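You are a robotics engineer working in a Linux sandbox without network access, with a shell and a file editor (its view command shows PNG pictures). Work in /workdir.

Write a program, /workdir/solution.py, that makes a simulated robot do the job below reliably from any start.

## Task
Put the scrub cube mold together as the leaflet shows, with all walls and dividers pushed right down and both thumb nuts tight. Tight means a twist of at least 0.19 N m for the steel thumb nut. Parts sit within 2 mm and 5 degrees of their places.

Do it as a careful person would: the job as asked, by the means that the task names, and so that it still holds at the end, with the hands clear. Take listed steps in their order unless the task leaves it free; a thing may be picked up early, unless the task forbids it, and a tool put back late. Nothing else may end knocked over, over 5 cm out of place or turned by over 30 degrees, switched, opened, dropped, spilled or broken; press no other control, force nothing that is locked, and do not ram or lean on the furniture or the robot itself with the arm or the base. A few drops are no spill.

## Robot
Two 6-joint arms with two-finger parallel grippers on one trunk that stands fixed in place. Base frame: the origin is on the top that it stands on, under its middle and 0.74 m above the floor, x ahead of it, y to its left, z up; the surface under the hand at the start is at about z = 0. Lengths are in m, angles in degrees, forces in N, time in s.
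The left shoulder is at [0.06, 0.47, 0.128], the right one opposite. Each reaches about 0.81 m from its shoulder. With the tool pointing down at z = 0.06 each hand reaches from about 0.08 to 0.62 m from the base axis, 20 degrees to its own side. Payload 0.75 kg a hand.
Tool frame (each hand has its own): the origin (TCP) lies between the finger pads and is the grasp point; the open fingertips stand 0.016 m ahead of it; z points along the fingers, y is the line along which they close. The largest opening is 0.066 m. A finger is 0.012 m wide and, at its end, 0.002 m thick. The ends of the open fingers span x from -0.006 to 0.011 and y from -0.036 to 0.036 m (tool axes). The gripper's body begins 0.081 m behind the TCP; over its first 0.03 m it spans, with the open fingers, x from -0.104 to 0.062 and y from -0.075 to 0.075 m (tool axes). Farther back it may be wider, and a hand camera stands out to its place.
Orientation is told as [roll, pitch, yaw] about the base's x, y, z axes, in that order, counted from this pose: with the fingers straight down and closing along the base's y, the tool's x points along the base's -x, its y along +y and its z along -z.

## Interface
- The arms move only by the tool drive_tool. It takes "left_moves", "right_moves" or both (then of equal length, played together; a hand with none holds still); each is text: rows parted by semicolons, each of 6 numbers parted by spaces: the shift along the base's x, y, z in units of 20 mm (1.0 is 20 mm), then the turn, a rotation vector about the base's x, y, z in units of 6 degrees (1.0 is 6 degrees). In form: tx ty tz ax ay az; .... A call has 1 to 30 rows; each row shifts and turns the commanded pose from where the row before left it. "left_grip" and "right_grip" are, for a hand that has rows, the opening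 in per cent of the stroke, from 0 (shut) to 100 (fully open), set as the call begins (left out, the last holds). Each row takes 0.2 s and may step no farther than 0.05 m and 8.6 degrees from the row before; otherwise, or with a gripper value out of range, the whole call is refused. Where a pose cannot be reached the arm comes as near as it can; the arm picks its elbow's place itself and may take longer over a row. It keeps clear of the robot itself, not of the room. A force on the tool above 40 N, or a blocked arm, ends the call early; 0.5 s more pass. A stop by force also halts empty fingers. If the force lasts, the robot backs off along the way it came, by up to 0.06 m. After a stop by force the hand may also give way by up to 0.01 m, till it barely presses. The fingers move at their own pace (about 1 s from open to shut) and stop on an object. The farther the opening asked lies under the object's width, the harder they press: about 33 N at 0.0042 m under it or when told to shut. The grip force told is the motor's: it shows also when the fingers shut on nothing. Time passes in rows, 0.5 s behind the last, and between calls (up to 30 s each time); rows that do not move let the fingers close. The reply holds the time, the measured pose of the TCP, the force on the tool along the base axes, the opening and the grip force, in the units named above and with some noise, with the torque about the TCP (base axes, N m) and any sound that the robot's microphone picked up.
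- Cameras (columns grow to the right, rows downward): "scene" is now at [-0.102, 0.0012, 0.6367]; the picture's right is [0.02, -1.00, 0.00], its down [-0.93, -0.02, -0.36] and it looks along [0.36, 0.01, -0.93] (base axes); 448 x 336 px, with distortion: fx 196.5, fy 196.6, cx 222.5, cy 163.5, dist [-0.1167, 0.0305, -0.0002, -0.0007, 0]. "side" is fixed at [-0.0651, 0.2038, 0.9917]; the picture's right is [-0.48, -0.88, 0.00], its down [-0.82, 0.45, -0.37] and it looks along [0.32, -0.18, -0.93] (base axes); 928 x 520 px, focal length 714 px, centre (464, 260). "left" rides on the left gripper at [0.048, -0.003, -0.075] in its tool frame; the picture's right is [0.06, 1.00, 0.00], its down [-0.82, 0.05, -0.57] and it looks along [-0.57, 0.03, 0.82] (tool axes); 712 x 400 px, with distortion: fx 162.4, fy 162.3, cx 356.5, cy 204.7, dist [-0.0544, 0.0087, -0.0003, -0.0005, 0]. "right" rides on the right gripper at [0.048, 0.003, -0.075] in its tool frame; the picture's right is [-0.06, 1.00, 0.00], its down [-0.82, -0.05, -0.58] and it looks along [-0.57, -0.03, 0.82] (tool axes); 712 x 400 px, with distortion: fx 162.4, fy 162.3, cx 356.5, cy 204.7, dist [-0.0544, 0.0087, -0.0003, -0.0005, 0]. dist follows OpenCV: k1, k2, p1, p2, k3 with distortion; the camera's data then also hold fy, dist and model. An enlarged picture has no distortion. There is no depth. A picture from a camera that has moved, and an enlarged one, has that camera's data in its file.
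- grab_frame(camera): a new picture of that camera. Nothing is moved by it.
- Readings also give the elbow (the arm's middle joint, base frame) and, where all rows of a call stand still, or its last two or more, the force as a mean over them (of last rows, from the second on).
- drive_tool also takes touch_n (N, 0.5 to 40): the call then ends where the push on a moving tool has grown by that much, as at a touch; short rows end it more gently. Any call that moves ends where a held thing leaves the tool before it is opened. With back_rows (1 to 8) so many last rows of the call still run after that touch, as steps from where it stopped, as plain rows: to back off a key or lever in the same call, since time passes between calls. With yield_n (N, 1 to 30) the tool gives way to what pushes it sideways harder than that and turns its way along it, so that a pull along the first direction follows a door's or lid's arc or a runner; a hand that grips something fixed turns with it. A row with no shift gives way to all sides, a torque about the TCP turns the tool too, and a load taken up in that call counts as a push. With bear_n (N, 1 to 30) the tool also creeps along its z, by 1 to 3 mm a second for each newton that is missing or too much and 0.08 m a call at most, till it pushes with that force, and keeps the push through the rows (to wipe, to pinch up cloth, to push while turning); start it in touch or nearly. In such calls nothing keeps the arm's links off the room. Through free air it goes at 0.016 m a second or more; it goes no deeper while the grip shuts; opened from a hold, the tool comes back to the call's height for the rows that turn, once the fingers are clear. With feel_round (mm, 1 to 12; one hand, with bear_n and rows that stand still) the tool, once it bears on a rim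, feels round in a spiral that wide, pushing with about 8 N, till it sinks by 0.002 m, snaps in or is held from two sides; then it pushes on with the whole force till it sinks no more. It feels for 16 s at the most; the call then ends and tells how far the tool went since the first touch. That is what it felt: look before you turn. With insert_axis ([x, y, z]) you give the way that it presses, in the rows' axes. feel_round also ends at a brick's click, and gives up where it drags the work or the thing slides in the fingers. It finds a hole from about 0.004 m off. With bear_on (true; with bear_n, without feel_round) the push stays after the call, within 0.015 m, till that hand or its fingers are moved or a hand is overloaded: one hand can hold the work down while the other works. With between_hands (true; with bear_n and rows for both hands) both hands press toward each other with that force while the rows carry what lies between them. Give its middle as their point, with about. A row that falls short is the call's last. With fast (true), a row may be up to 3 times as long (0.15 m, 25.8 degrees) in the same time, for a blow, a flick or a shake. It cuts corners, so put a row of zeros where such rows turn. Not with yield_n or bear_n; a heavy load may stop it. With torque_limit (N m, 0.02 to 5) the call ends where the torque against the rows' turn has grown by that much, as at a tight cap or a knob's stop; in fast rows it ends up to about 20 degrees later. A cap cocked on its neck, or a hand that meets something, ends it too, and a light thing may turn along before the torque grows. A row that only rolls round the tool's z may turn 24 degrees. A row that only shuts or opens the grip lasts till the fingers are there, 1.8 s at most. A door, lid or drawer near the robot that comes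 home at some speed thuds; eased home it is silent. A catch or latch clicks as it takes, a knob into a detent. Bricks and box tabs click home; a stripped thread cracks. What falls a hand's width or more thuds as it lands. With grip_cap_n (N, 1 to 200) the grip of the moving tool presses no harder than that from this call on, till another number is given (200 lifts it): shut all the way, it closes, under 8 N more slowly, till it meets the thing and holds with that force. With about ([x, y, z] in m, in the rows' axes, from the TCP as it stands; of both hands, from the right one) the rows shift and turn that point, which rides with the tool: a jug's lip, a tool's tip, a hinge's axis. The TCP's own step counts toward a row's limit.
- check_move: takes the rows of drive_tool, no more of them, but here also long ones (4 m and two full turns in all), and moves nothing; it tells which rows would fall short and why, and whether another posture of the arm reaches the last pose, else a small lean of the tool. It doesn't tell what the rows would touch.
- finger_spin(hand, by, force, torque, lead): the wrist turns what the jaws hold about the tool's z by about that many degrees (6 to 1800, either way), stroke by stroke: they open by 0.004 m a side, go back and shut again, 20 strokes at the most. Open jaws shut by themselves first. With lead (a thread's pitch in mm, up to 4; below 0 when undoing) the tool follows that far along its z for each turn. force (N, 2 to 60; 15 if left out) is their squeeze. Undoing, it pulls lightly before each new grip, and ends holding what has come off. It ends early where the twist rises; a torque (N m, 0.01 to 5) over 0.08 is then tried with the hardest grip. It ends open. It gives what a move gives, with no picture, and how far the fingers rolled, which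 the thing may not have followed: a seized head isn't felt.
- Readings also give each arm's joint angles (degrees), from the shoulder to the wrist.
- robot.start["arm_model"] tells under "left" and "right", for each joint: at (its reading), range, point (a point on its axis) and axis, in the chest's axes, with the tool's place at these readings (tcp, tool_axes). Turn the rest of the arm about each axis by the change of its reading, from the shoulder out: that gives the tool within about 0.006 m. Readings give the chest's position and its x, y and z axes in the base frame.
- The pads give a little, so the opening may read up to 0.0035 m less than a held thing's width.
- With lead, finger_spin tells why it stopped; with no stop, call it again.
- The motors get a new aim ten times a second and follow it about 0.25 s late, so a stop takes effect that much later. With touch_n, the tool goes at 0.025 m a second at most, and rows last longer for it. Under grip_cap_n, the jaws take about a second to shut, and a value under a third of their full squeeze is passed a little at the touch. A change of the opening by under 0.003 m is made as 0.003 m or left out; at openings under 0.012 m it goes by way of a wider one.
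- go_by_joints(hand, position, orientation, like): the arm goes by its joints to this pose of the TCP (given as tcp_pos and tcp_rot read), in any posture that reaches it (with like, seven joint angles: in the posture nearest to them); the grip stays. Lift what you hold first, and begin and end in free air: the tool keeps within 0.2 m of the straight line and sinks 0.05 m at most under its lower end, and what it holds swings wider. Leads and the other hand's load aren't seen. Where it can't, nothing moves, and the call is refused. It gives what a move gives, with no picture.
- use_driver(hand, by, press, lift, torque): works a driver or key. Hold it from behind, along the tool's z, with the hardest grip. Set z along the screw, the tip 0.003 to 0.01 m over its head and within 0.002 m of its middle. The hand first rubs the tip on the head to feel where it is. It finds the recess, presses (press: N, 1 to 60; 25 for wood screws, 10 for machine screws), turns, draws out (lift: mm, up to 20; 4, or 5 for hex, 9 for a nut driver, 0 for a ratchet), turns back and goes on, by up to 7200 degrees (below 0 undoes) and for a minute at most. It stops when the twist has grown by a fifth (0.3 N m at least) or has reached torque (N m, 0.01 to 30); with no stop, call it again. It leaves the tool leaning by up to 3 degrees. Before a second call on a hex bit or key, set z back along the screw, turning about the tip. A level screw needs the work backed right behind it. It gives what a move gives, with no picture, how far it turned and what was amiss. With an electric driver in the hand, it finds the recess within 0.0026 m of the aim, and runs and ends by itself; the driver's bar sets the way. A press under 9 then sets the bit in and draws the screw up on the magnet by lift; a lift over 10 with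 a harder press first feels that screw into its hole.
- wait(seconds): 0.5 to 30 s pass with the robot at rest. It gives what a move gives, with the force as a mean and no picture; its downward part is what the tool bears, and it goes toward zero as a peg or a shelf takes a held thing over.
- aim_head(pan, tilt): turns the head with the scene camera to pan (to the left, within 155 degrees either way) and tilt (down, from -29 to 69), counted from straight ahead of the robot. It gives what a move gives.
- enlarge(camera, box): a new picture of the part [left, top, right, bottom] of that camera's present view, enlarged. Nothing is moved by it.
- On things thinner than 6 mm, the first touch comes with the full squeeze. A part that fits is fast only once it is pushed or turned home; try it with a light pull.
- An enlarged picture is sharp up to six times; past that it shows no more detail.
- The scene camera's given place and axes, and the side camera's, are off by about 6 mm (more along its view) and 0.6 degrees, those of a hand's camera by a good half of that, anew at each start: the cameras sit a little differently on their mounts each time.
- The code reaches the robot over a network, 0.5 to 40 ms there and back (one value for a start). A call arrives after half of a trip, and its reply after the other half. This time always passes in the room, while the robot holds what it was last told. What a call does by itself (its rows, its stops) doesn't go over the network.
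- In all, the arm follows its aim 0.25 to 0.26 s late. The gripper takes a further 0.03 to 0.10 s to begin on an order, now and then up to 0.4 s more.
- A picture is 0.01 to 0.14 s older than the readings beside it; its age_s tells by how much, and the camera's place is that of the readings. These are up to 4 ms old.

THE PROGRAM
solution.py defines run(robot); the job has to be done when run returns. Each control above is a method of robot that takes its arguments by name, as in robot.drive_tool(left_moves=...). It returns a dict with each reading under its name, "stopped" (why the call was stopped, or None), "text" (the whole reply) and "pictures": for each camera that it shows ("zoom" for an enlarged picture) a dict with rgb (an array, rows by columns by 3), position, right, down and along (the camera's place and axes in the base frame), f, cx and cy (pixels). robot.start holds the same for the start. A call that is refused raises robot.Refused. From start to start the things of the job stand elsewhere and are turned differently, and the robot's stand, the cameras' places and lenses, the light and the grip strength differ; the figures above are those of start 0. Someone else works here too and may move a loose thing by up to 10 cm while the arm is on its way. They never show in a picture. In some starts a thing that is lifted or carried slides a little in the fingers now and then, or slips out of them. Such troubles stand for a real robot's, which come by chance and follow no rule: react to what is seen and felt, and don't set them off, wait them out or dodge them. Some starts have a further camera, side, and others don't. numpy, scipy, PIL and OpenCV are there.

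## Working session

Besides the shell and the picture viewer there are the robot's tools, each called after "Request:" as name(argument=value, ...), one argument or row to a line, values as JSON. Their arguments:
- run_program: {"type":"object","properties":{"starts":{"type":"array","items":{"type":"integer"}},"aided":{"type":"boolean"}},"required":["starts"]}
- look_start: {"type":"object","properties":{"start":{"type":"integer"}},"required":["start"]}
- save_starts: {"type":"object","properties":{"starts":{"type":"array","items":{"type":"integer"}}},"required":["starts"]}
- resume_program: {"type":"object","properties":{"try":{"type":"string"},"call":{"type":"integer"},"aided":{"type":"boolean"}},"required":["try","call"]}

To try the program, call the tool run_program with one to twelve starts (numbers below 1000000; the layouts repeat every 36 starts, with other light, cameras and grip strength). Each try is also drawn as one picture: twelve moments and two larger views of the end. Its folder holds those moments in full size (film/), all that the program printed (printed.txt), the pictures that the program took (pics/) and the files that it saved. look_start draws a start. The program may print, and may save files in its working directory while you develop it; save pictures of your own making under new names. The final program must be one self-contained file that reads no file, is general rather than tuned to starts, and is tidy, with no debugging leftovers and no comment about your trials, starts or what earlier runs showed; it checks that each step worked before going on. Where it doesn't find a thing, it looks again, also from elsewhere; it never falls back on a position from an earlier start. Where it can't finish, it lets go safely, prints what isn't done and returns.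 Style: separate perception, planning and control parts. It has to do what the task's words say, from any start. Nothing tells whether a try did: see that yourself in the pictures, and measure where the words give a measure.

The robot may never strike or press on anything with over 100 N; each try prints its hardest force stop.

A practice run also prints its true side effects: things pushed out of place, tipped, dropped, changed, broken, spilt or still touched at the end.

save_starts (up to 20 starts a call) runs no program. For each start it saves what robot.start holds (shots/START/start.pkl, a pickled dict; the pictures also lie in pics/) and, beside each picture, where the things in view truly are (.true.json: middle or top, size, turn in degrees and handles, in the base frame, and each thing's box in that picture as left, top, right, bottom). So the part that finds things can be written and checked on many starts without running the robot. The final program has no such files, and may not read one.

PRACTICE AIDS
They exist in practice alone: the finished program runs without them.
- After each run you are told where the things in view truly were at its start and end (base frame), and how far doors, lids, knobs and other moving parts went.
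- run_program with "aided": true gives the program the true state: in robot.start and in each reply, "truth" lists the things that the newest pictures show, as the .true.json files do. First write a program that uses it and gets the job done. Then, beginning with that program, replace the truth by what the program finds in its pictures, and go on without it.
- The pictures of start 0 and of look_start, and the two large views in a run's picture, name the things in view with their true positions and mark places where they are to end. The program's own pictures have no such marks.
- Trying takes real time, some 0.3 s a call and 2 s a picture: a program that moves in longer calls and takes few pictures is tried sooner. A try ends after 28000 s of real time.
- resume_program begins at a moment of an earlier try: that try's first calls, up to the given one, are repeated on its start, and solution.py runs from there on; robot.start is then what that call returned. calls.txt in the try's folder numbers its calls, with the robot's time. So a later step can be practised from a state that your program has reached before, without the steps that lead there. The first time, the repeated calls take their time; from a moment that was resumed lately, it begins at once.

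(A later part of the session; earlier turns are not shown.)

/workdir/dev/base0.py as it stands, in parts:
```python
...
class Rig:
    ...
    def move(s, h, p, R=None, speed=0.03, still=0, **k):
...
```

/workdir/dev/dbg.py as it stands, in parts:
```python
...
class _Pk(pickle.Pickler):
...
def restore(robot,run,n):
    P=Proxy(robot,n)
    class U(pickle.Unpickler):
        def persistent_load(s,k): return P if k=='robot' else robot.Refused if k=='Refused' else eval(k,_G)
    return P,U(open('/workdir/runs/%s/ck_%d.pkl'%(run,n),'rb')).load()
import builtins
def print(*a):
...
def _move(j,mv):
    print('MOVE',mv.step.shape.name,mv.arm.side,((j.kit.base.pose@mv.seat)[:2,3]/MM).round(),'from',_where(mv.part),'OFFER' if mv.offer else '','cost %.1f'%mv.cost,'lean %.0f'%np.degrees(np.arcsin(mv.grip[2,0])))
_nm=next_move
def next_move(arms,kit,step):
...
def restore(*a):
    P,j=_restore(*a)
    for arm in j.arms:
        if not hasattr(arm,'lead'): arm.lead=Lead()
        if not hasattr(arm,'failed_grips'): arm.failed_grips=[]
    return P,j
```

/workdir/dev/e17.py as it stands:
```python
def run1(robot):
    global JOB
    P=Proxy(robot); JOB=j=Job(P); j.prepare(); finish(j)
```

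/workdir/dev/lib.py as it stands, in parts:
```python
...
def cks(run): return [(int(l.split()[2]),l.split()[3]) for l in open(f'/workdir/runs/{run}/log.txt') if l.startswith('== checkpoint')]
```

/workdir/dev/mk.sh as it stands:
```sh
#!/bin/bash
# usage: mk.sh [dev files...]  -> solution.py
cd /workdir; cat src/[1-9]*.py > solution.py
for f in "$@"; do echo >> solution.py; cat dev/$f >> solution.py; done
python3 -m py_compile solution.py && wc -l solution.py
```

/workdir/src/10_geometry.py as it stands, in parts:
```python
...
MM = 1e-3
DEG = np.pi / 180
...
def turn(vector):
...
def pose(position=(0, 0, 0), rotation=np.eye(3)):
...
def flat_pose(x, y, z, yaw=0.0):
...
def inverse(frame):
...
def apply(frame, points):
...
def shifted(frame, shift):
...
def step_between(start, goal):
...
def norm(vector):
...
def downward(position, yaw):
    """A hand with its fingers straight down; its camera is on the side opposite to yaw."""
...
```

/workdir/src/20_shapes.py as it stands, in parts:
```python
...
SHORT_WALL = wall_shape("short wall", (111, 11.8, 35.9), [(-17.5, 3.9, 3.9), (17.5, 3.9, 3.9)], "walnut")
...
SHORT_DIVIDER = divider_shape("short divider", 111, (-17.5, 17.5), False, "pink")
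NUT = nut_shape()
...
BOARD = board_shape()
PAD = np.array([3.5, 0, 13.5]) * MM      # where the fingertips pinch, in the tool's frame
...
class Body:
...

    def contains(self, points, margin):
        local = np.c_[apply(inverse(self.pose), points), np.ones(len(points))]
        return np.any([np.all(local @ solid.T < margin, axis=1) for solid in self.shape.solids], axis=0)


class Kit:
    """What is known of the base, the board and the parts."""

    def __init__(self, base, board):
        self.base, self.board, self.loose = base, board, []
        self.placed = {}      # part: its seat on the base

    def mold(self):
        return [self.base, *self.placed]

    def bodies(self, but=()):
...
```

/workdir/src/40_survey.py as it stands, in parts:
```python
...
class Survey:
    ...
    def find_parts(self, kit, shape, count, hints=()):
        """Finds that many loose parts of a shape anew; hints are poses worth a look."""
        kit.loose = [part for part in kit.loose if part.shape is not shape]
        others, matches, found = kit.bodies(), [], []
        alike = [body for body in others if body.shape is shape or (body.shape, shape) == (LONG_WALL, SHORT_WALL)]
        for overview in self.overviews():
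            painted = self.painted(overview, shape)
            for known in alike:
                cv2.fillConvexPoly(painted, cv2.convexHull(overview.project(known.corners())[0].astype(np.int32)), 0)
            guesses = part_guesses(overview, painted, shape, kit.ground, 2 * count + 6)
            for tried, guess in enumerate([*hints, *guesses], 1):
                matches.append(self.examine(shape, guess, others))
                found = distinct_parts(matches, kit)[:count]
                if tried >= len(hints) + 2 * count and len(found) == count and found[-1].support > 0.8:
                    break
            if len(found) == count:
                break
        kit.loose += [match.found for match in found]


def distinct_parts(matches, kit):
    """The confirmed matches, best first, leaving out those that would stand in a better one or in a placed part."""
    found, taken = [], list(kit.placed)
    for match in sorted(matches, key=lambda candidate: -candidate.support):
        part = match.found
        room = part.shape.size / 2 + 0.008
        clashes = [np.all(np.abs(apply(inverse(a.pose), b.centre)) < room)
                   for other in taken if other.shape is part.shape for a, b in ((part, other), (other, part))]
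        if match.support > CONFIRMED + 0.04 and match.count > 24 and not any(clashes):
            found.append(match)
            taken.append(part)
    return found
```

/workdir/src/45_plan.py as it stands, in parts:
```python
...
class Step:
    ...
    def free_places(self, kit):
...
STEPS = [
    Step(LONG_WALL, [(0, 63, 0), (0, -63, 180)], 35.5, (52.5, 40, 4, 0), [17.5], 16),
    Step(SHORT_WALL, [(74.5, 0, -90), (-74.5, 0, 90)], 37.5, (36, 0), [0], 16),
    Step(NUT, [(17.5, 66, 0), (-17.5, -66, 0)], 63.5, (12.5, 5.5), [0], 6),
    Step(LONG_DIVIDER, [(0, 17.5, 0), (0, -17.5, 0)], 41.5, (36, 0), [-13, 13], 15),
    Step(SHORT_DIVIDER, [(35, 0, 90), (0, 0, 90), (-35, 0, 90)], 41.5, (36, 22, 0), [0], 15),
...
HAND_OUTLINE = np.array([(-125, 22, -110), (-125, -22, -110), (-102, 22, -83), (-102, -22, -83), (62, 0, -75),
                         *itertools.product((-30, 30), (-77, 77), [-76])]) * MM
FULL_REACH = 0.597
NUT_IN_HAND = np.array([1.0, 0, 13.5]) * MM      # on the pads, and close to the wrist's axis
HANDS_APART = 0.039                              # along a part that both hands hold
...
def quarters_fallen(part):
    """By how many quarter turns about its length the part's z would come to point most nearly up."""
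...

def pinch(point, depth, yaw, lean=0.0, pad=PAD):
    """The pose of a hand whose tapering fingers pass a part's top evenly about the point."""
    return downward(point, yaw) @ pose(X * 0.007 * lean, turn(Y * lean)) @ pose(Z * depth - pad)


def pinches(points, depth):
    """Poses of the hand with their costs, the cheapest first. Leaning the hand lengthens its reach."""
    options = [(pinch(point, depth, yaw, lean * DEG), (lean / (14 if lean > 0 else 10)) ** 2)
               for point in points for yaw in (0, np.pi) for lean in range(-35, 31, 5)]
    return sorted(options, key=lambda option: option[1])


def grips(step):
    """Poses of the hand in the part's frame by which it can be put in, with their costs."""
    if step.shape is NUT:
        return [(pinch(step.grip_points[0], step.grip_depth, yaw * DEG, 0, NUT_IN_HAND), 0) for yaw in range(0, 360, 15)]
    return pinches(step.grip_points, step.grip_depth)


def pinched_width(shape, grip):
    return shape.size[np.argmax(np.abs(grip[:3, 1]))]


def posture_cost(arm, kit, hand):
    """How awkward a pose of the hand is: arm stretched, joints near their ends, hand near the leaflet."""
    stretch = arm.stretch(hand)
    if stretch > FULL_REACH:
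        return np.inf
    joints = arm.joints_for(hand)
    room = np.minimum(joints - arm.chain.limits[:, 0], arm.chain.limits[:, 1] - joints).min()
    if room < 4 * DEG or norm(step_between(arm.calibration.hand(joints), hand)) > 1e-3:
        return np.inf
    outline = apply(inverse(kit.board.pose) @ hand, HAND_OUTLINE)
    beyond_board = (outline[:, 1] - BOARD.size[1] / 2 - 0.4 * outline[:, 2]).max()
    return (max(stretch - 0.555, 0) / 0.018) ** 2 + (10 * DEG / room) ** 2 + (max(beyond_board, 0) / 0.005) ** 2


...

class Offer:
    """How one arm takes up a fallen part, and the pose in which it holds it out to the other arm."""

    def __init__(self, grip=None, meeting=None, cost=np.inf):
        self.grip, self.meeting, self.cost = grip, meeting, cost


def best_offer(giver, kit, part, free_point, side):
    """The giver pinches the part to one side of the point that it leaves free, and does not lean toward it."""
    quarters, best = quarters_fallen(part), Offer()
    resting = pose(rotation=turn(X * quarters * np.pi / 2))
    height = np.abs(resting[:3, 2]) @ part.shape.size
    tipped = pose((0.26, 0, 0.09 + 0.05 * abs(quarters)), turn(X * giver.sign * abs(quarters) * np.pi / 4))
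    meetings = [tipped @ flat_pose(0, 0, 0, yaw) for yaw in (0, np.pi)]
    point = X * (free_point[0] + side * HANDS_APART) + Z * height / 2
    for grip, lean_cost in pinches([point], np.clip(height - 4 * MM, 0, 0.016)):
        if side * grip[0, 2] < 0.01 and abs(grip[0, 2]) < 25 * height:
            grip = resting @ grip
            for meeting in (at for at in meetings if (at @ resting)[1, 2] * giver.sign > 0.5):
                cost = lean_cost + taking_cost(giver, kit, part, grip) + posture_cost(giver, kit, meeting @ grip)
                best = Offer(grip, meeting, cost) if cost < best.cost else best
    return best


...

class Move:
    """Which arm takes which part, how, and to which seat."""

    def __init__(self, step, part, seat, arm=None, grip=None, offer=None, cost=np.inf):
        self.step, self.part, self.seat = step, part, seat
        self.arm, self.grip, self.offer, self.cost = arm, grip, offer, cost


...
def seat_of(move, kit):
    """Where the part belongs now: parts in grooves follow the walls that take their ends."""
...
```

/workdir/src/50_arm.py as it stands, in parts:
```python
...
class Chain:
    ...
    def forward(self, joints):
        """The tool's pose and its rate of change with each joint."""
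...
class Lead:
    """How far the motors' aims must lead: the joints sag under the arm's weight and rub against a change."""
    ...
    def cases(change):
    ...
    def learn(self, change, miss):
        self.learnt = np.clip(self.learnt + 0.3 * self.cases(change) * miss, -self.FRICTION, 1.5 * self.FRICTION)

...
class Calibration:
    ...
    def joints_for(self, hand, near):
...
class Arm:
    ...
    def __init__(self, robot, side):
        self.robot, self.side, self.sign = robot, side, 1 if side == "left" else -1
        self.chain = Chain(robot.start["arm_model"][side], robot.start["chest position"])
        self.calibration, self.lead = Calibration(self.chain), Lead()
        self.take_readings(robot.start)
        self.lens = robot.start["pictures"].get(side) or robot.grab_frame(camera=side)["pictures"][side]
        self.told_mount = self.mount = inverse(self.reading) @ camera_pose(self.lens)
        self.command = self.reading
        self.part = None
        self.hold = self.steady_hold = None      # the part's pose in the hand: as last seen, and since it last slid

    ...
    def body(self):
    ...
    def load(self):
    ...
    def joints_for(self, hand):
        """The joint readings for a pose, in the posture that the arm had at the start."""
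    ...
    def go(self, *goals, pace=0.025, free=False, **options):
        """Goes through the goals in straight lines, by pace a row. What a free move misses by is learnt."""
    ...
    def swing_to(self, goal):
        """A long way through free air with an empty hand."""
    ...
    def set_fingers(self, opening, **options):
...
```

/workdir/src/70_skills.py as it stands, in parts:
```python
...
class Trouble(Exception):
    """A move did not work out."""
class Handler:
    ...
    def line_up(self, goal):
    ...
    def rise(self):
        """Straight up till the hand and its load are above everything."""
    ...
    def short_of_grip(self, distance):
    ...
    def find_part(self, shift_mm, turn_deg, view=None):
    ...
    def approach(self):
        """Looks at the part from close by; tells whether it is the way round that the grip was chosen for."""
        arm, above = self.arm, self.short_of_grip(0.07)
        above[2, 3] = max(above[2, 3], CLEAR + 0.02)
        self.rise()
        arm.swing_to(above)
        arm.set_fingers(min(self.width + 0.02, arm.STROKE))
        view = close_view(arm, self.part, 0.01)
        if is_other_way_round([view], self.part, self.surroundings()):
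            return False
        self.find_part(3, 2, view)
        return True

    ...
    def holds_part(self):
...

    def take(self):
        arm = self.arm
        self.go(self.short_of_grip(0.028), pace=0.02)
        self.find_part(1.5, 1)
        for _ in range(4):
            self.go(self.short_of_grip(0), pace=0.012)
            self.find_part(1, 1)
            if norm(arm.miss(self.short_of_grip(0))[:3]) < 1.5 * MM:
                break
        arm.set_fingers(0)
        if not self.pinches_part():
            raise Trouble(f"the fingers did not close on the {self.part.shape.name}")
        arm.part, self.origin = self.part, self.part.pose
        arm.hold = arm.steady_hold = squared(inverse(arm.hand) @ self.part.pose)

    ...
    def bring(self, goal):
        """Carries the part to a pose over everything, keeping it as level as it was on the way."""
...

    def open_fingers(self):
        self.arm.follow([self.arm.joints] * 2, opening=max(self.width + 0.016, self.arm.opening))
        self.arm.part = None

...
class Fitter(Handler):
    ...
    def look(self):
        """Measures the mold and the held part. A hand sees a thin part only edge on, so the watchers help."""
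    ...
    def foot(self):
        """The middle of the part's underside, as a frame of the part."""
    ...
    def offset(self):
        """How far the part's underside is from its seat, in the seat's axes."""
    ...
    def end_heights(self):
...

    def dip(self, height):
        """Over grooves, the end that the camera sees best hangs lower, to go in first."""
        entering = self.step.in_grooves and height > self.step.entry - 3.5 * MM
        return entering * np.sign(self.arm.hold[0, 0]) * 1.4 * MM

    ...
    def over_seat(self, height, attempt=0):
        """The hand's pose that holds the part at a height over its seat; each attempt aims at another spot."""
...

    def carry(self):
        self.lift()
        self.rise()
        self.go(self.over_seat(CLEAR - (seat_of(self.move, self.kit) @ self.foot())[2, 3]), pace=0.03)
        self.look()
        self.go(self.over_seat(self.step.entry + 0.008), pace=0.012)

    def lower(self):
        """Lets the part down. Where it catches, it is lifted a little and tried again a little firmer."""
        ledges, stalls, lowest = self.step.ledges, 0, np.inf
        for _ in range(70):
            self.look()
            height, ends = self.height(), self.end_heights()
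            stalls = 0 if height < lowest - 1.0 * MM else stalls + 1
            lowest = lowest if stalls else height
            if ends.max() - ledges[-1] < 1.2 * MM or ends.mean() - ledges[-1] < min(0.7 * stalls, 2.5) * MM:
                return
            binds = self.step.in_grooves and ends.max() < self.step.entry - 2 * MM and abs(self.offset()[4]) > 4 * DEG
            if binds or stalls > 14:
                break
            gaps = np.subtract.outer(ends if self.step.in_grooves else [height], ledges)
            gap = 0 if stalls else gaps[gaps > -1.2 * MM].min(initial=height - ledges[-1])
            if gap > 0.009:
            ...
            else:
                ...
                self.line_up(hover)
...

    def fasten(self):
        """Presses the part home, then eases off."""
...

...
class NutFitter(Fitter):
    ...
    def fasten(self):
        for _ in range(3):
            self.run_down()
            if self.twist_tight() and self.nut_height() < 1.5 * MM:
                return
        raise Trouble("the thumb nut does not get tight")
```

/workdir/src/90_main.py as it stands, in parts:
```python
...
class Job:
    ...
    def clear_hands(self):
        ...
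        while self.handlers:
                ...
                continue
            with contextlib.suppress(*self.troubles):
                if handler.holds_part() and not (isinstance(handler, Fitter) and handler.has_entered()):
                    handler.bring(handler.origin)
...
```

```bash
cd /workdir; grep -v "^  #" runs/030_start10/log.txt | sed -e 's/#0 //g' -e 's/  */ /g' -e 's/\[ /[/g' -e 's/ [#0-9 .]* v[0-9].*//' | awk '/^ tria/{p=$0;next} {print $0,p}' | cut -c1-200
```

```text
== checkpoint 580 short divider t=534 
MOVE short divider left [306. 90.] from [259. -99. 31.] yaw 90 roll -2 pitch 0 cost 1.8 lean 15 
 way False 0.98 
 carr [0.64 0.05 69.61 | 0.20 0.82 -0.25] c598 F6,-11,-0.3 
TRIAL plain OK [28.94 31.82] swivel 0.0 learnt [0.21 -0.29 0.06 0.01]  tria [0.43 -0.44 30.38 | -0.50 -1.49 0.16] c616 F1,-2,3.4
TRIAL y2 OK [29.21 31.85] swivel -0.1 learnt [0.26 -0.29 0.03 -0.01]  tria [0.32 0.07 30.53 | -0.07 -1.36 0.02] c627 F-5,10,-1.7
TRIAL yh2 OK [28.05 30.79] swivel 0.0 learnt [0.28 -0.29 0.06 -0.05]  tria [0.33 -0.04 29.42 | -0.13 -1.42 0.15] c636 F-5,10,-1.7
TRIAL lh3.5 OK [26.76 29.63] swivel 0.2 learnt [0.34 -0.29 0.12 -0.17]  tria [0.57 -0.68 28.19 | 0.12 -1.48 -0.01] c645 F-5,8,-0.8
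TRIAL yh3.5 OK [27.29 29.82] swivel 0.0 learnt [0.43 -0.29 0.1 0.13]  tria [0.53 -0.09 28.55 | -0.36 -1.31 0.02] c658 F-5,11,-2.5
TRIAL plain OK [28.82 32.12] swivel -0.2 learnt [0.3 -0.29 0.03 -0.17]  tria [0.05 0.17 30.47 | 0.08 -1.70 0.04] c675 F-0,2,2.9
TRIAL y2 OK [29.19 31.7 ] swivel 0.1 learnt [0.3 -0.29 0.06 -0.29]  tria [0.54 -0.33 30.45 | 0.13 -1.30 0.17] c690 F-3,8,-1.1
TRIAL yh2 OK [28.41 31.01] swivel 0.1 learnt [0.35 -0.28 0.11 -0.23]  tria [0.56 -0.66 29.71 | 0.04 -1.34 0.01] c701 F-4,8,-2.2
TRIAL lh3.5 OK [28.42 30.64] swivel 0.4 learnt [0.34 -0.29 0.15 0.12]  tria [0.19 -0.20 29.53 | -0.36 -1.14 -0.01] c714 F-6,11,-2.0
TRIAL yh3.5 OK [28.12 30.43] swivel 0.1 learnt [0.37 -0.29 0.16 0.17]  tria [-0.13 -0.28 29.28 | -0.23 -1.19 -0.05] c728 F-5,11,-1.4
TRIAL plain no [34.38 36.25] swivel -0.0 learnt [0.3 -0.26 0.03 -0.08]  tria [-0.33 1.53 35.32 | -0.17 -0.97 0.98] c744 F1,-4,12.6
TRIAL y2 OK [27.78 30.64] swivel -0.1 learnt [0.42 -0.29 0.01 -0.02]  tria [0.53 -0.35 29.21 | 0.19 -1.48 -0.25] c755 F-5,9,-1.7
TRIAL yh2 OK [28.88 31.29] swivel -0.1 learnt [0.36 -0.29 0.05 0.05]  tria [0.62 0.02 30.09 | 0.12 -1.25 0.04] c766 F-4,9,-1.2
TRIAL lh3.5 OK [28.99 31.39] swivel -0.1 learnt [0.3 -0.29 0.04 -0.06]  tria [0.15 0.13 30.19 | 0.18 -1.24 0.15] c777 F-5,9,-2.7
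TRIAL yh3.5 OK [28.03 30.55] swivel 0.1 learnt [0.32 -0.29 0.07 -0.05]  tria [0.46 -0.25 29.29 | -0.41 -1.30 0.00] c789 F-5,11,-2.3
TRIAL plain no [34.26 35.24] swivel 0.4 learnt [0.29 -0.21 0.09 -0.12]  tria [-1.02 0.85 34.75 | -0.14 -0.50 0.39] c802 F1,-3,14.5
TRIAL y2 OK [27.13 29.77] swivel 0.1 learnt [0.24 -0.09 0.13 -0.01]  tria [0.62 -0.26 28.45 | 0.10 -1.36 0.02] c811 F-6,10,-2.2
TRIAL yh2 OK [29.49 31.67] swivel 0.1 learnt [0.23 -0.28 0.09 0.02]  tria [-0.67 0.03 30.58 | 0.00 -1.12 0.02] c824 F-4,9,-0.5
TRIAL lh3.5 no [33.99 35.73] swivel 0.2 learnt [0.18 -0.15 0.05 0.12]  tria [-0.77 0.75 34.86 | 0.08 -0.90 0.59] c835 F-7,13,5.2
TRIAL yh3.5 OK [28.68 31.16] swivel 0.1 learnt [0.26 -0.25 0.1 -0.02]  tria [-0.10 -0.02 29.92 | 0.03 -1.28 0.09] c849 F-4,12,-2.1
TRIAL plain OK [28.97 31.72] swivel -0.1 learnt [0.28 -0.29 0.12 0.01]  tria [0.09 0.08 30.34 | 0.00 -1.42 0.06] c860 F2,-1,4.6
TRIAL y2 OK [29.22 31.72] swivel 0.0 learnt [0.22 -0.29 0.11 -0.06]  tria [0.44 0.07 30.47 | -0.12 -1.29 0.09] c870 F-6,11,-1.6
TRIAL yh2 OK [28.33 31.04] swivel -0.1 learnt [0.26 -0.28 0.12 -0.09]  tria [0.34 0.12 29.69 | -0.21 -1.40 0.12] c879 F-4,11,-3.4
TRIAL lh3.5 OK [28.34 30.83] swivel 0.0 learnt [0.24 -0.26 0.12 -0.09]  tria [0.58 -0.00 29.58 | 0.06 -1.29 0.09] c888 F-6,10,-1.5
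TRIAL yh3.5 no [33.98 35.43] swivel 0.3 learnt [0.23 -0.29 0.13 -0.17]  tria [-0.77 0.55 34.71 | 0.32 -0.75 0.47] c901 F-6,12,4.1
TRIAL plain no [31.15 34.38] swivel -0.3 learnt [0.27 -0.28 0.15 -0.11]  tria [-0.47 0.16 32.77 | -0.05 -1.67 0.07] c914 F0,0,8.9
TRIAL y2 OK [27.31 29.98] swivel 0.1 learnt [0.3 -0.28 0.19 -0.11]  tria [0.65 -0.37 28.65 | 0.09 -1.38 0.17] c924 F-6,9,-2.5
TRIAL yh2 OK [28.19 30.97] swivel 0.0 learnt [0.25 -0.27 0.15 -0.08]  tria [0.59 -0.50 29.58 | -0.16 -1.44 0.17] c934 F-6,11,-2.9
TRIAL lh3.5 OK [27.77 30.68] swivel -0.1 learnt [0.3 -0.29 0.15 -0.15]  tria [0.51 -0.01 29.23 | -0.06 -1.50 0.03] c943 F-5,10,-1.6
TRIAL yh3.5 OK [28.79 31.7 ] swivel -0.1 learnt [0.26 -0.29 0.1 -0.15]  tria [0.22 -0.09 30.25 | 0.15 -1.50 -0.07] c954 F-5,10,-1.9
```

```bash
cd /workdir && cat > dev/ed.py <<'EOF'
def sub(f,a,b):
    f='/workdir/src/'+[n for n in __import__('os').listdir('/workdir/src') if n.startswith(str(f))][0]
    s=open(f).read(); assert s.count(a)==1,(f,a,s.count(a)); open(f,'w').write(s.replace(a,b))
def span(f,a,b,new):
    f='/workdir/src/'+[n for n in __import__('os').listdir('/workdir/src') if n.startswith(str(f))][0]
    s=open(f).read(); assert s.count(a)==1,(f,a,s.count(a)); i=s.index(a); k=s.index(b,i+1); open(f,'w').write(s[:i]+new+s[k:])
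EOF
python3 - <<'EOF'
exec(open('/workdir/dev/ed.py').read())
sub(50,"np.clip(self.learnt + 0.3 * self.cases(change) * miss, -self.FRICTION, 1.5 * self.FRICTION)","np.clip(self.learnt + 0.3 * self.cases(change) * miss, -1.5 * self.FRICTION, 1.5 * self.FRICTION)")
sub(50,"        self.part = None\n","        self.tried_grips = []\n        self.part = None\n")
span(20,"    def contains(self","\n\nclass Kit",'''    def depths(self, points):
        """How deep the points lie in the body; less than zero outside it."""
        local = np.c_[apply(inverse(self.pose), points), np.ones(len(points))]
        return np.max([-(local @ solid.T).max(1) for solid in self.shape.solids], axis=0)
''')
span(45,"def pinch(point","def pinched_width",'''def pinch(point, depth, yaw, lean=0.0, pad=PAD):
    """The pose of a hand whose pads reach that deep past a point on a part's top."""
    return downward(point, yaw) @ pose(rotation=turn(Y * lean)) @ pose(Z * depth - pad)


def pinches(point, depth, narrow=False):
    """Poses of the hand, with their costs, whose tapering fingers pass a part's top evenly about the point.
    Leaning lengthens the reach; in a narrow place the fingers then have to pinch less deep."""
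    for yaw, lean in itertools.product((0, np.pi), range(-35, 31, 5)):
        less = narrow * max(abs(lean + 5) - 25, 0) * 0.4 * MM
        hand = pinch(point - X * np.cos(yaw) * 1.3 * MM, depth - less, yaw, lean * DEG)
        yield hand, (lean / (14 if lean > 0 else 10)) ** 2


def grips(step, point):
    """Poses of the hand in the part's frame by which it can be put in, with their costs."""
    if step.shape is NUT:
        return [(pinch(point, step.grip_depth, yaw * DEG, 0, NUT_IN_HAND), 0) for yaw in range(0, 360, 15)]
    off_centre = max(abs(point[0]) - 0.02, 0) / 0.005
    return [(grip, cost + off_centre) for grip, cost in pinches(point, step.grip_depth, step.shape is SHORT_DIVIDER)]


''')
span(45,"def posture_cost","class Offer",'''def posture_cost(arm, kit, hand, outline=HAND_OUTLINE):
    """How awkward a pose of the hand is: arm stretched, joints near their ends, hand near the leaflet
    or so near the arm's own foot that the robot holds it back."""
    stretch = arm.stretch(hand)
    if stretch > FULL_REACH:
        return np.inf
    joints = arm.joints_for(hand)
    room = np.minimum(joints - arm.chain.limits[:, 0], arm.chain.limits[:, 1] - joints).min()
    if room < 4 * DEG or norm(step_between(arm.calibration.hand(joints), hand)) > 1e-3:
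        return np.inf
    _, y, z = apply(inverse(kit.board.pose) @ hand, outline).T
    near_leaflet = (y - BOARD.size[1] / 2 - 0.4 * z).max()
    x, y, z = (apply(arm.chain.forward(joints)[0], outline) - arm.chain.points[1]).T
    near_foot = (np.interp(z, [-0.028, 0.007], [0.137, 0.09]) - np.hypot(x, y)).max()
    excess = np.maximum([stretch - 0.555, near_leaflet, near_foot], 0) / [0.018, 0.005, 0.004]
    return excess @ excess + (10 * DEG / room) ** 2


def taking_cost(arm, kit, part, grip):
    """How awkward it is to take the part where it is, with what would be in the open hand's way
    and how like the grip is to those that have been tried there."""
    hand, half = part.pose @ grip, pinched_width(part.shape, grip) / 2 + 0.01
    fingers = [(x, side * (half + thick), z) for side in (1, -1)
               for z, thick, wide in np.array([(16, 2, 5), (12, 3, 6), (0, 9, 11), (-20, 17, 17)]) * MM
               for x in PAD[0] + np.linspace(-wide, wide, 3)]
    outline = np.r_[fingers, HAND_OUTLINE]
    depths = np.max([body.depths(apply(hand, outline)) for body in [kit.board, *kit.bodies(but=[part])]], axis=0)
    hits = np.clip(depths / MM + 1, 0, 5).sum() / 2
    changes = [step_between(hand, tried) / np.repeat([0.02, 25 * DEG], 3) for tried in arm.tried_grips]
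    repeats = sum(4 * np.exp(-change @ change) for change in changes)
    return posture_cost(arm, kit, shifted(hand, Z * 0.012), outline) + hits + repeats


''')
span(45,"def best_offer","class Move",'''def giving_grips(part, x, side):
    """Grips from above on a fallen part, with their costs, that do not lean away from that side.
    A shallow one serves where something lies beside the part."""
    resting = resting_turn(part)
    height = np.abs(resting[:3, 2]) @ part.shape.size
    for most, extra in ((0.016, 0), (0.001, 4)):
        for grip, cost in pinches(X * x + Z * height / 2, np.clip(height - 4 * MM, 0, most)):
            if side * grip[0, 2] < 0.01 and abs(grip[0, 2]) < 25 * min(height, most):
                yield resting @ grip, cost + extra


def best_offer(giver, kit, part, free_point, side):
    """The giver pinches the part to one side of the point that it leaves free."""
    quarters, best, x = abs(quarters_fallen(part)), Offer(), free_point[0] + side * HANDS_APART
    if abs(x) > part.shape.size[0] / 2 - 0.012:
        return best
    tipped = pose((0.26, 0, 0.09 + 0.05 * quarters), turn(X * giver.sign * quarters * np.pi / 4))
    for meeting in (tipped, tipped @ flat_pose(0, 0, 0, np.pi)):
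        if (meeting @ resting_turn(part))[1, 2] * giver.sign > 0.5:
            for grip, cost in giving_grips(part, x, side):
                cost += taking_cost(giver, kit, part, grip) + posture_cost(giver, kit, meeting @ grip)
                best = Offer(grip, meeting, cost) if cost < best.cost else best
    return best


def takings(arm, other, kit, step, part):
    """The ways in which the arm can come to hold the part: grip, cost and the other arm's offer if one is needed."""
    for point in step.grip_points:
        if not quarters_fallen(part):
            yield from ((grip, cost + taking_cost(arm, kit, part, grip), None) for grip, cost in grips(step, point))
            continue
        for side in (1, -1):
            offer = best_offer(other, kit, part, point, side)
            for grip, cost in grips(step, point):
                if offer.cost < np.inf and side * grip[0, 2] > -0.01:
                    yield grip, cost + offer.cost + posture_cost(arm, kit, offer.meeting @ grip), offer


''')
sub(45,"def pinch(point",'''def resting_turn(part):
    return pose(rotation=turn(X * quarters_fallen(part) * np.pi / 2))


def pinch(point''')
sub(45,"37.5, (36, 0), [0], 16)","37.5, (36, 0), [0, -32, 32], 16)")
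# skills
sub(70,"""        self.rise()
        arm.swing_to(above)""","""        arm.tried_grips.append(self.short_of_grip(0))
        self.rise()
        arm.swing_to(above)""")
span(70,"    def take(self):","        arm.set_fingers(0)",'''    def take(self):
        arm = self.arm
        self.go(self.short_of_grip(0.028), pace=0.02)
        self.find_part(1.5, 1)
        for _ in range(4):
            self.go(self.short_of_grip(0), pace=0.007, free=True)
            self.find_part(1, 1)
            miss = norm(arm.miss(self.short_of_grip(0))[:3])
            if miss < 1.5 * MM:
                break
        if miss > 6 * MM:
            raise Trouble(f"the hand does not get to the {self.part.shape.name}")
''')
sub(70,'''    def open_fingers(self):''','''    def put_back(self):
        """Sets the part down where it stood. If it has swivelled in the fingers, the ground sets it straight."""
        straight = inverse(self.grip)
        on_pad = apply(inverse(self.arm.hold), PAD)
        hand = self.origin @ inverse(shifted(straight, PAD - apply(straight, on_pad)))
        self.bring(hand @ self.arm.hold)

    def open_fingers(self):''')
span(70,"    def dip(self","    def carry(self)",'''    def over_seat(self, height, x=0.0, y=0.0, dip=0.0):
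        """The hand's pose that holds the part at a height over its seat; the end by the camera hangs lower by dip."""
        hold = self.arm.hold
        if -hold[2, 2] < np.cos(41 * DEG):
            raise Trouble(f"the {self.part.shape.name} has swivelled in the fingers")
        aim = pose((x, y, height), turn(Y * np.sign(hold[0, 0]) * dip / (self.part.shape.size[0] / 2)))
        return seat_of(self.move, self.kit) @ self.foot() @ aim @ inverse(hold @ self.foot())

    def has_entered(self):
        return self.step.has_entered(self.arm.load() if self.arm.part else self.part, self.kit.base.pose @ self.move.seat)

''')
span(70,"    def lower(self)","    def fasten(self)",'''    def wiggle_down(self, high, low, swings, dip=0.0):
        """Sinks the part while swinging it to and fro, so that it finds its way in."""
        phases = np.linspace(0, 2 * np.pi * swings, 8 * swings + 1)
        spots = zip(np.linspace(high, low, len(phases)), MM * np.sin(phases / 2), 2 * MM * np.sin(phases))
        self.go(*(self.over_seat(*spot, dip) for spot in spots), pace=0.02)

    def enter_grooves(self):
        """One end after the other."""
        entry, dip = self.step.entry, 1.4 * MM
        self.line_up(self.over_seat(entry + 6 * MM, dip=dip))
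        self.line_up(self.over_seat(entry + 3 * MM, dip=dip))
        self.wiggle_down(entry + dip, entry - 5 * MM, 4, dip)

    def sink(self, height, gap, stalls):
        """A step down from a height that is gap above the next ledge. A caught part is eased and wiggled."""
        if stalls:
            self.line_up(self.over_seat(height + 2 * MM))
            self.wiggle_down(height, height - min(3 + 0.7 * stalls, 6.5) * MM, 2)
        elif gap > 0.009:
            self.go(self.over_seat(height - min(gap - 2 * MM, 0.005 + self.width / 3)), pace=0.004)
        else:
            ledge = height - max(gap, 0)
            self.line_up(self.over_seat(ledge + 1.5 * MM))
            self.go(self.over_seat(ledge - 3 * MM), pace=0.003)

    def lower(self):
        """Lets the part down step by step, with a look after each."""
        step, stalls, lowest = self.step, 0, np.inf
        for _ in range(45):
            self.look()
            ends = self.end_heights()
            height = ends.mean()
            stalls = 0 if height < lowest - MM else stalls + 1
            lowest = lowest if stalls else height
            if ends.max() - step.ledges[-1] < 1.2 * MM or height - step.ledges[-1] < min(0.7 * stalls, 2.5) * MM:
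                return
            outside = step.in_grooves and ends.max() > step.entry - 2 * MM
            binds = step.in_grooves and not outside and abs(self.offset()[4]) > 5 * DEG
            if binds or stalls > 6:
                break
            if outside:
                self.enter_grooves()
            else:
                gaps = height - step.ledges
                self.sink(height, gaps[gaps > -1.2 * MM].min(initial=gaps[-1]), stalls)
        raise Trouble(f"the {self.part.shape.name} does not go in")

''')
span(90,"            with contextlib.suppress(*self.troubles):\n                if handler.holds_part()","            with contextlib.suppress(*self.troubles):\n                handler.let_go",'''            for _ in range(3):
                with contextlib.suppress(*self.troubles):
                    if handler.holds_part() and not (isinstance(handler, Fitter) and handler.has_entered()):
                        handler.put_back()
                    break
''')
sub(40,"        kit.loose += [match.found for match in found]","        kit.loose += [toppled_outward(match.found, kit.board) for match in found]")
sub(40,"def distinct_parts(",'''def toppled_outward(part, board):
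    """A short wall on its side looks the same either way up; its top is taken to have fallen away from the board."""
    top = part.pose[:3, 2]
    if part.shape is SHORT_WALL and abs(top[2]) < 0.5 and top @ (part.centre - board.centre) < 0:
        part.pose = part.pose @ pose(rotation=turn(Y * np.pi))
    return part


def distinct_parts(''')
EOF
python3 - <<'EOF'
s=open('/workdir/dev/lib.py').read()
s=s.replace("    return P,U(open('/workdir/runs/%s/ck_%d.pkl'%(run,n),'rb')).load()","""    j=U(open('/workdir/runs/%s/ck_%d.pkl'%(run,n),'rb')).load()
    for a in j.arms: a.__dict__.setdefault('lead',Lead()); a.__dict__.setdefault('tried_grips',[])
    return P,j""")
open('/workdir/dev/lib.py','w').write(s)
EOF
sed -i 's/failed_grips/tried_grips/g' dev/dbg.py
sed -i "s/'cost %.1f'%mv.cost,/'cost %.1f'%mv.cost,'x %.0f'%(mv.grip[0,3]\/MM),(mv.offer.grip[:3,3]\/MM).round() if mv.offer else '',/" dev/e17.py
cat > /tmp/t.py <<'EOF'
exec(open('/workdir/dev/lib.py').read())
for run,n,st in (('024_start42',193,1),('024_start69',191,1),('024_start59',212,1),('024_start10',580,4)):
    if run.endswith('59'): n=[c for c,t in cks(run) if t=='short'][1]
    P,j=restore(run,n)
    for k in range(3):
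        t=time.time(); m=next_move(j.arms,j.kit,STEPS[st])
        print(run,m.arm.side,'%.1f'%m.cost,m.grip[:3,3]/MM,np.degrees(np.arcsin(m.grip[2,0])).round(),m.grip[1,1],m.offer and (m.offer.grip[:3,3]/MM,m.offer.grip[0,2].round(2)),'%.1fs'%(time.time()-t))
        if m.offer: j.arms[m.arm is j.arms[0]].tried_grips.append(m.part.pose@m.offer.grip)
        else: m.arm.tried_grips.append(m.part.pose@m.grip)
EOF
python3 /tmp/t.py
```

```text
024_start42 left 13.5 [29.27  0.   16.44] -15.0 -1.0 None 0.3s
024_start42 left 14.8 [32.48  0.   14.03] 30.0 1.0 None 0.3s
024_start42 left 17.5 [29.27  0.   16.44] -15.0 -1.0 None 0.3s
024_start69 right 8.1 [-2.2   0.   15.45] 0.0 -1.0 (array([ 41.2, -18.4,   0. ]), np.float64(0.0)) 0.5s
024_start69 right 10.1 [-2.2   0.   15.45] 0.0 -1.0 (array([ 37.84, -12.12,   0.  ]), np.float64(-0.17)) 0.5s
024_start69 right 12.1 [-2.2   0.   15.45] 0.0 -1.0 (array([ 41.2, -18.4,   0. ]), np.float64(0.0)) 0.5s
024_start59 right 0.4 [ 2.2   0.   15.45] 0.0 1.0 (array([-41.68,  11.27,   0.  ]), np.float64(0.09)) 0.5s
024_start59 right 1.6 [ 2.2   0.   15.45] 0.0 1.0 (array([-37.84,  12.12,   0.  ]), np.float64(0.17)) 0.5s
024_start59 right 4.4 [ 2.2   0.   15.45] 0.0 1.0 (array([-41.68,  11.27,   0.  ]), np.float64(0.09)) 0.5s
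024_start10 left 1.8 [ 1.69  0.   19.65] 15.0 1.0 None 0.4s
024_start10 left 2.8 [ 1.48  0.   19.39] 20.0 0.9999999999999999 None 0.4s
024_start10 left 3.1 [-2.47  0.   21.46] -15.0 -1.0 None 0.4s
```

```bash
cd /workdir && python3 - <<'EOF'
exec(open('/workdir/dev/ed.py').read())
span(45,"    fingers = [(x, side","    outline = np.r_[fingers",'''    fingers = [(x, side * (half + thick), z) for side in (1, -1) for z, thick, back, front in FINGER_SECTIONS
               for x in np.linspace(back, front, 3)]
''')
sub(45,"FULL_REACH = 0.597","FINGER_SECTIONS = np.array([(16, 2, -2, 9), (12, 3, -3, 10), (0, 9, -8, 12), (-20, 17, -16, 16)]) * MM\nFULL_REACH = 0.597")
sub(45,"[0, -32, 32]","[0, -35, 35]")
sub(45,"""    return [(grip, cost + off_centre) for grip, cost in pinches(point, step.grip_depth, step.shape is SHORT_DIVIDER)]""","""    narrow = step.shape is SHORT_DIVIDER or off_centre > 0
    return [(grip, cost + off_centre) for grip, cost in pinches(point, step.grip_depth, narrow)]""")
EOF
cat >> /tmp/t.py <<'EOF'
P,j=restore('024_start42',193); a=j.arms[0]; st=STEPS[1]; part=[p for p in j.kit.loose if p.shape is SHORT_WALL][0]; seat=j.kit.base.pose@st.free_places(j.kit)[0]
for g,c in grips(st,st.grip_points[2]): print(np.degrees(np.arcsin(g[2,0])).round(),round(g[1,1]),'%.1f %.1f %.1f'%(c,taking_cost(a,j.kit,part,g),posture_cost(a,j.kit,shifted(seat@g,Z*.052))))
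EOF
python3 /tmp/t.py
```

```text
024_start42 left 9.5 [36.66  0.   16.02] 25.0 1.0 None 0.3s
024_start42 left 13.2 [36.43  0.   14.63] 15.0 1.0 None 0.3s
024_start42 left 14.0 [32.27  0.   16.44] -15.0 -1.0 None 0.3s
024_start69 right 8.1 [-2.2   0.   15.45] 0.0 -1.0 (array([ 41.2, -18.4,   0. ]), np.float64(0.0)) 0.6s
024_start69 right 10.1 [-2.2   0.   15.45] 0.0 -1.0 (array([ 37.84, -12.12,   0.  ]), np.float64(-0.17)) 0.5s
024_start69 right 12.1 [-2.2   0.   15.45] 0.0 -1.0 (array([ 41.2, -18.4,   0. ]), np.float64(0.0)) 0.5s
024_start59 right 0.4 [ 2.2   0.   15.45] 0.0 1.0 (array([-41.68,  11.27,   0.  ]), np.float64(0.09)) 0.5s
024_start59 right 1.6 [ 2.2   0.   15.45] 0.0 1.0 (array([-37.84,  12.12,   0.  ]), np.float64(0.17)) 0.6s
024_start59 right 4.4 [ 2.2   0.   15.45] 0.0 1.0 (array([-41.68,  11.27,   0.  ]), np.float64(0.09)) 0.6s
024_start10 left 1.8 [ 1.69  0.   19.65] 15.0 1.0 None 0.4s
024_start10 left 2.8 [ 1.48  0.   19.39] 20.0 0.9999999999999999 None 0.4s
024_start10 left 3.1 [-2.47  0.   21.46] -15.0 -1.0 None 0.4s
-35.0 1 15.2 381.5 4.9
-30.0 1 12.0 363.8 3.4
-25.0 1 9.2 289.1 2.3
-20.0 1 7.0 223.5 1.4
-15.0 1 5.2 166.8 0.7
-10.0 1 4.0 119.1 0.3
-5.0 1 3.3 80.2 0.1
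0.0 1 3.0 49.8 0.1
5.0 1 3.1 27.5 0.1
10.0 1 3.5 12.4 0.1
15.0 1 4.1 5.6 0.1
20.0 1 5.0 4.5 0.1
25.0 1 6.2 3.3 0.1
30.0 1 7.6 2.0 0.1
-35.0 -1 15.2 3.5 0.1
-30.0 -1 12.0 5.0 0.1
-25.0 -1 9.2 6.1 0.1
-20.0 -1 7.0 7.4 0.1
-15.0 -1 5.2 8.7 0.1
-10.0 -1 4.0 16.5 0.1
-5.0 -1 3.3 35.3 0.1
0.0 -1 3.0 62.5 0.1
5.0 -1 3.1 98.7 0.1
10.0 -1 3.5 144.2 0.3
15.0 -1 4.1 199.1 0.8
20.0 -1 5.0 263.6 1.5
25.0 -1 6.2 321.1 2.5
30.0 -1 7.6 378.7 3.9
```

```bash
cd /workdir && dev/mk.sh dbg.py e17.py
```

```text
2061 solution.py
```

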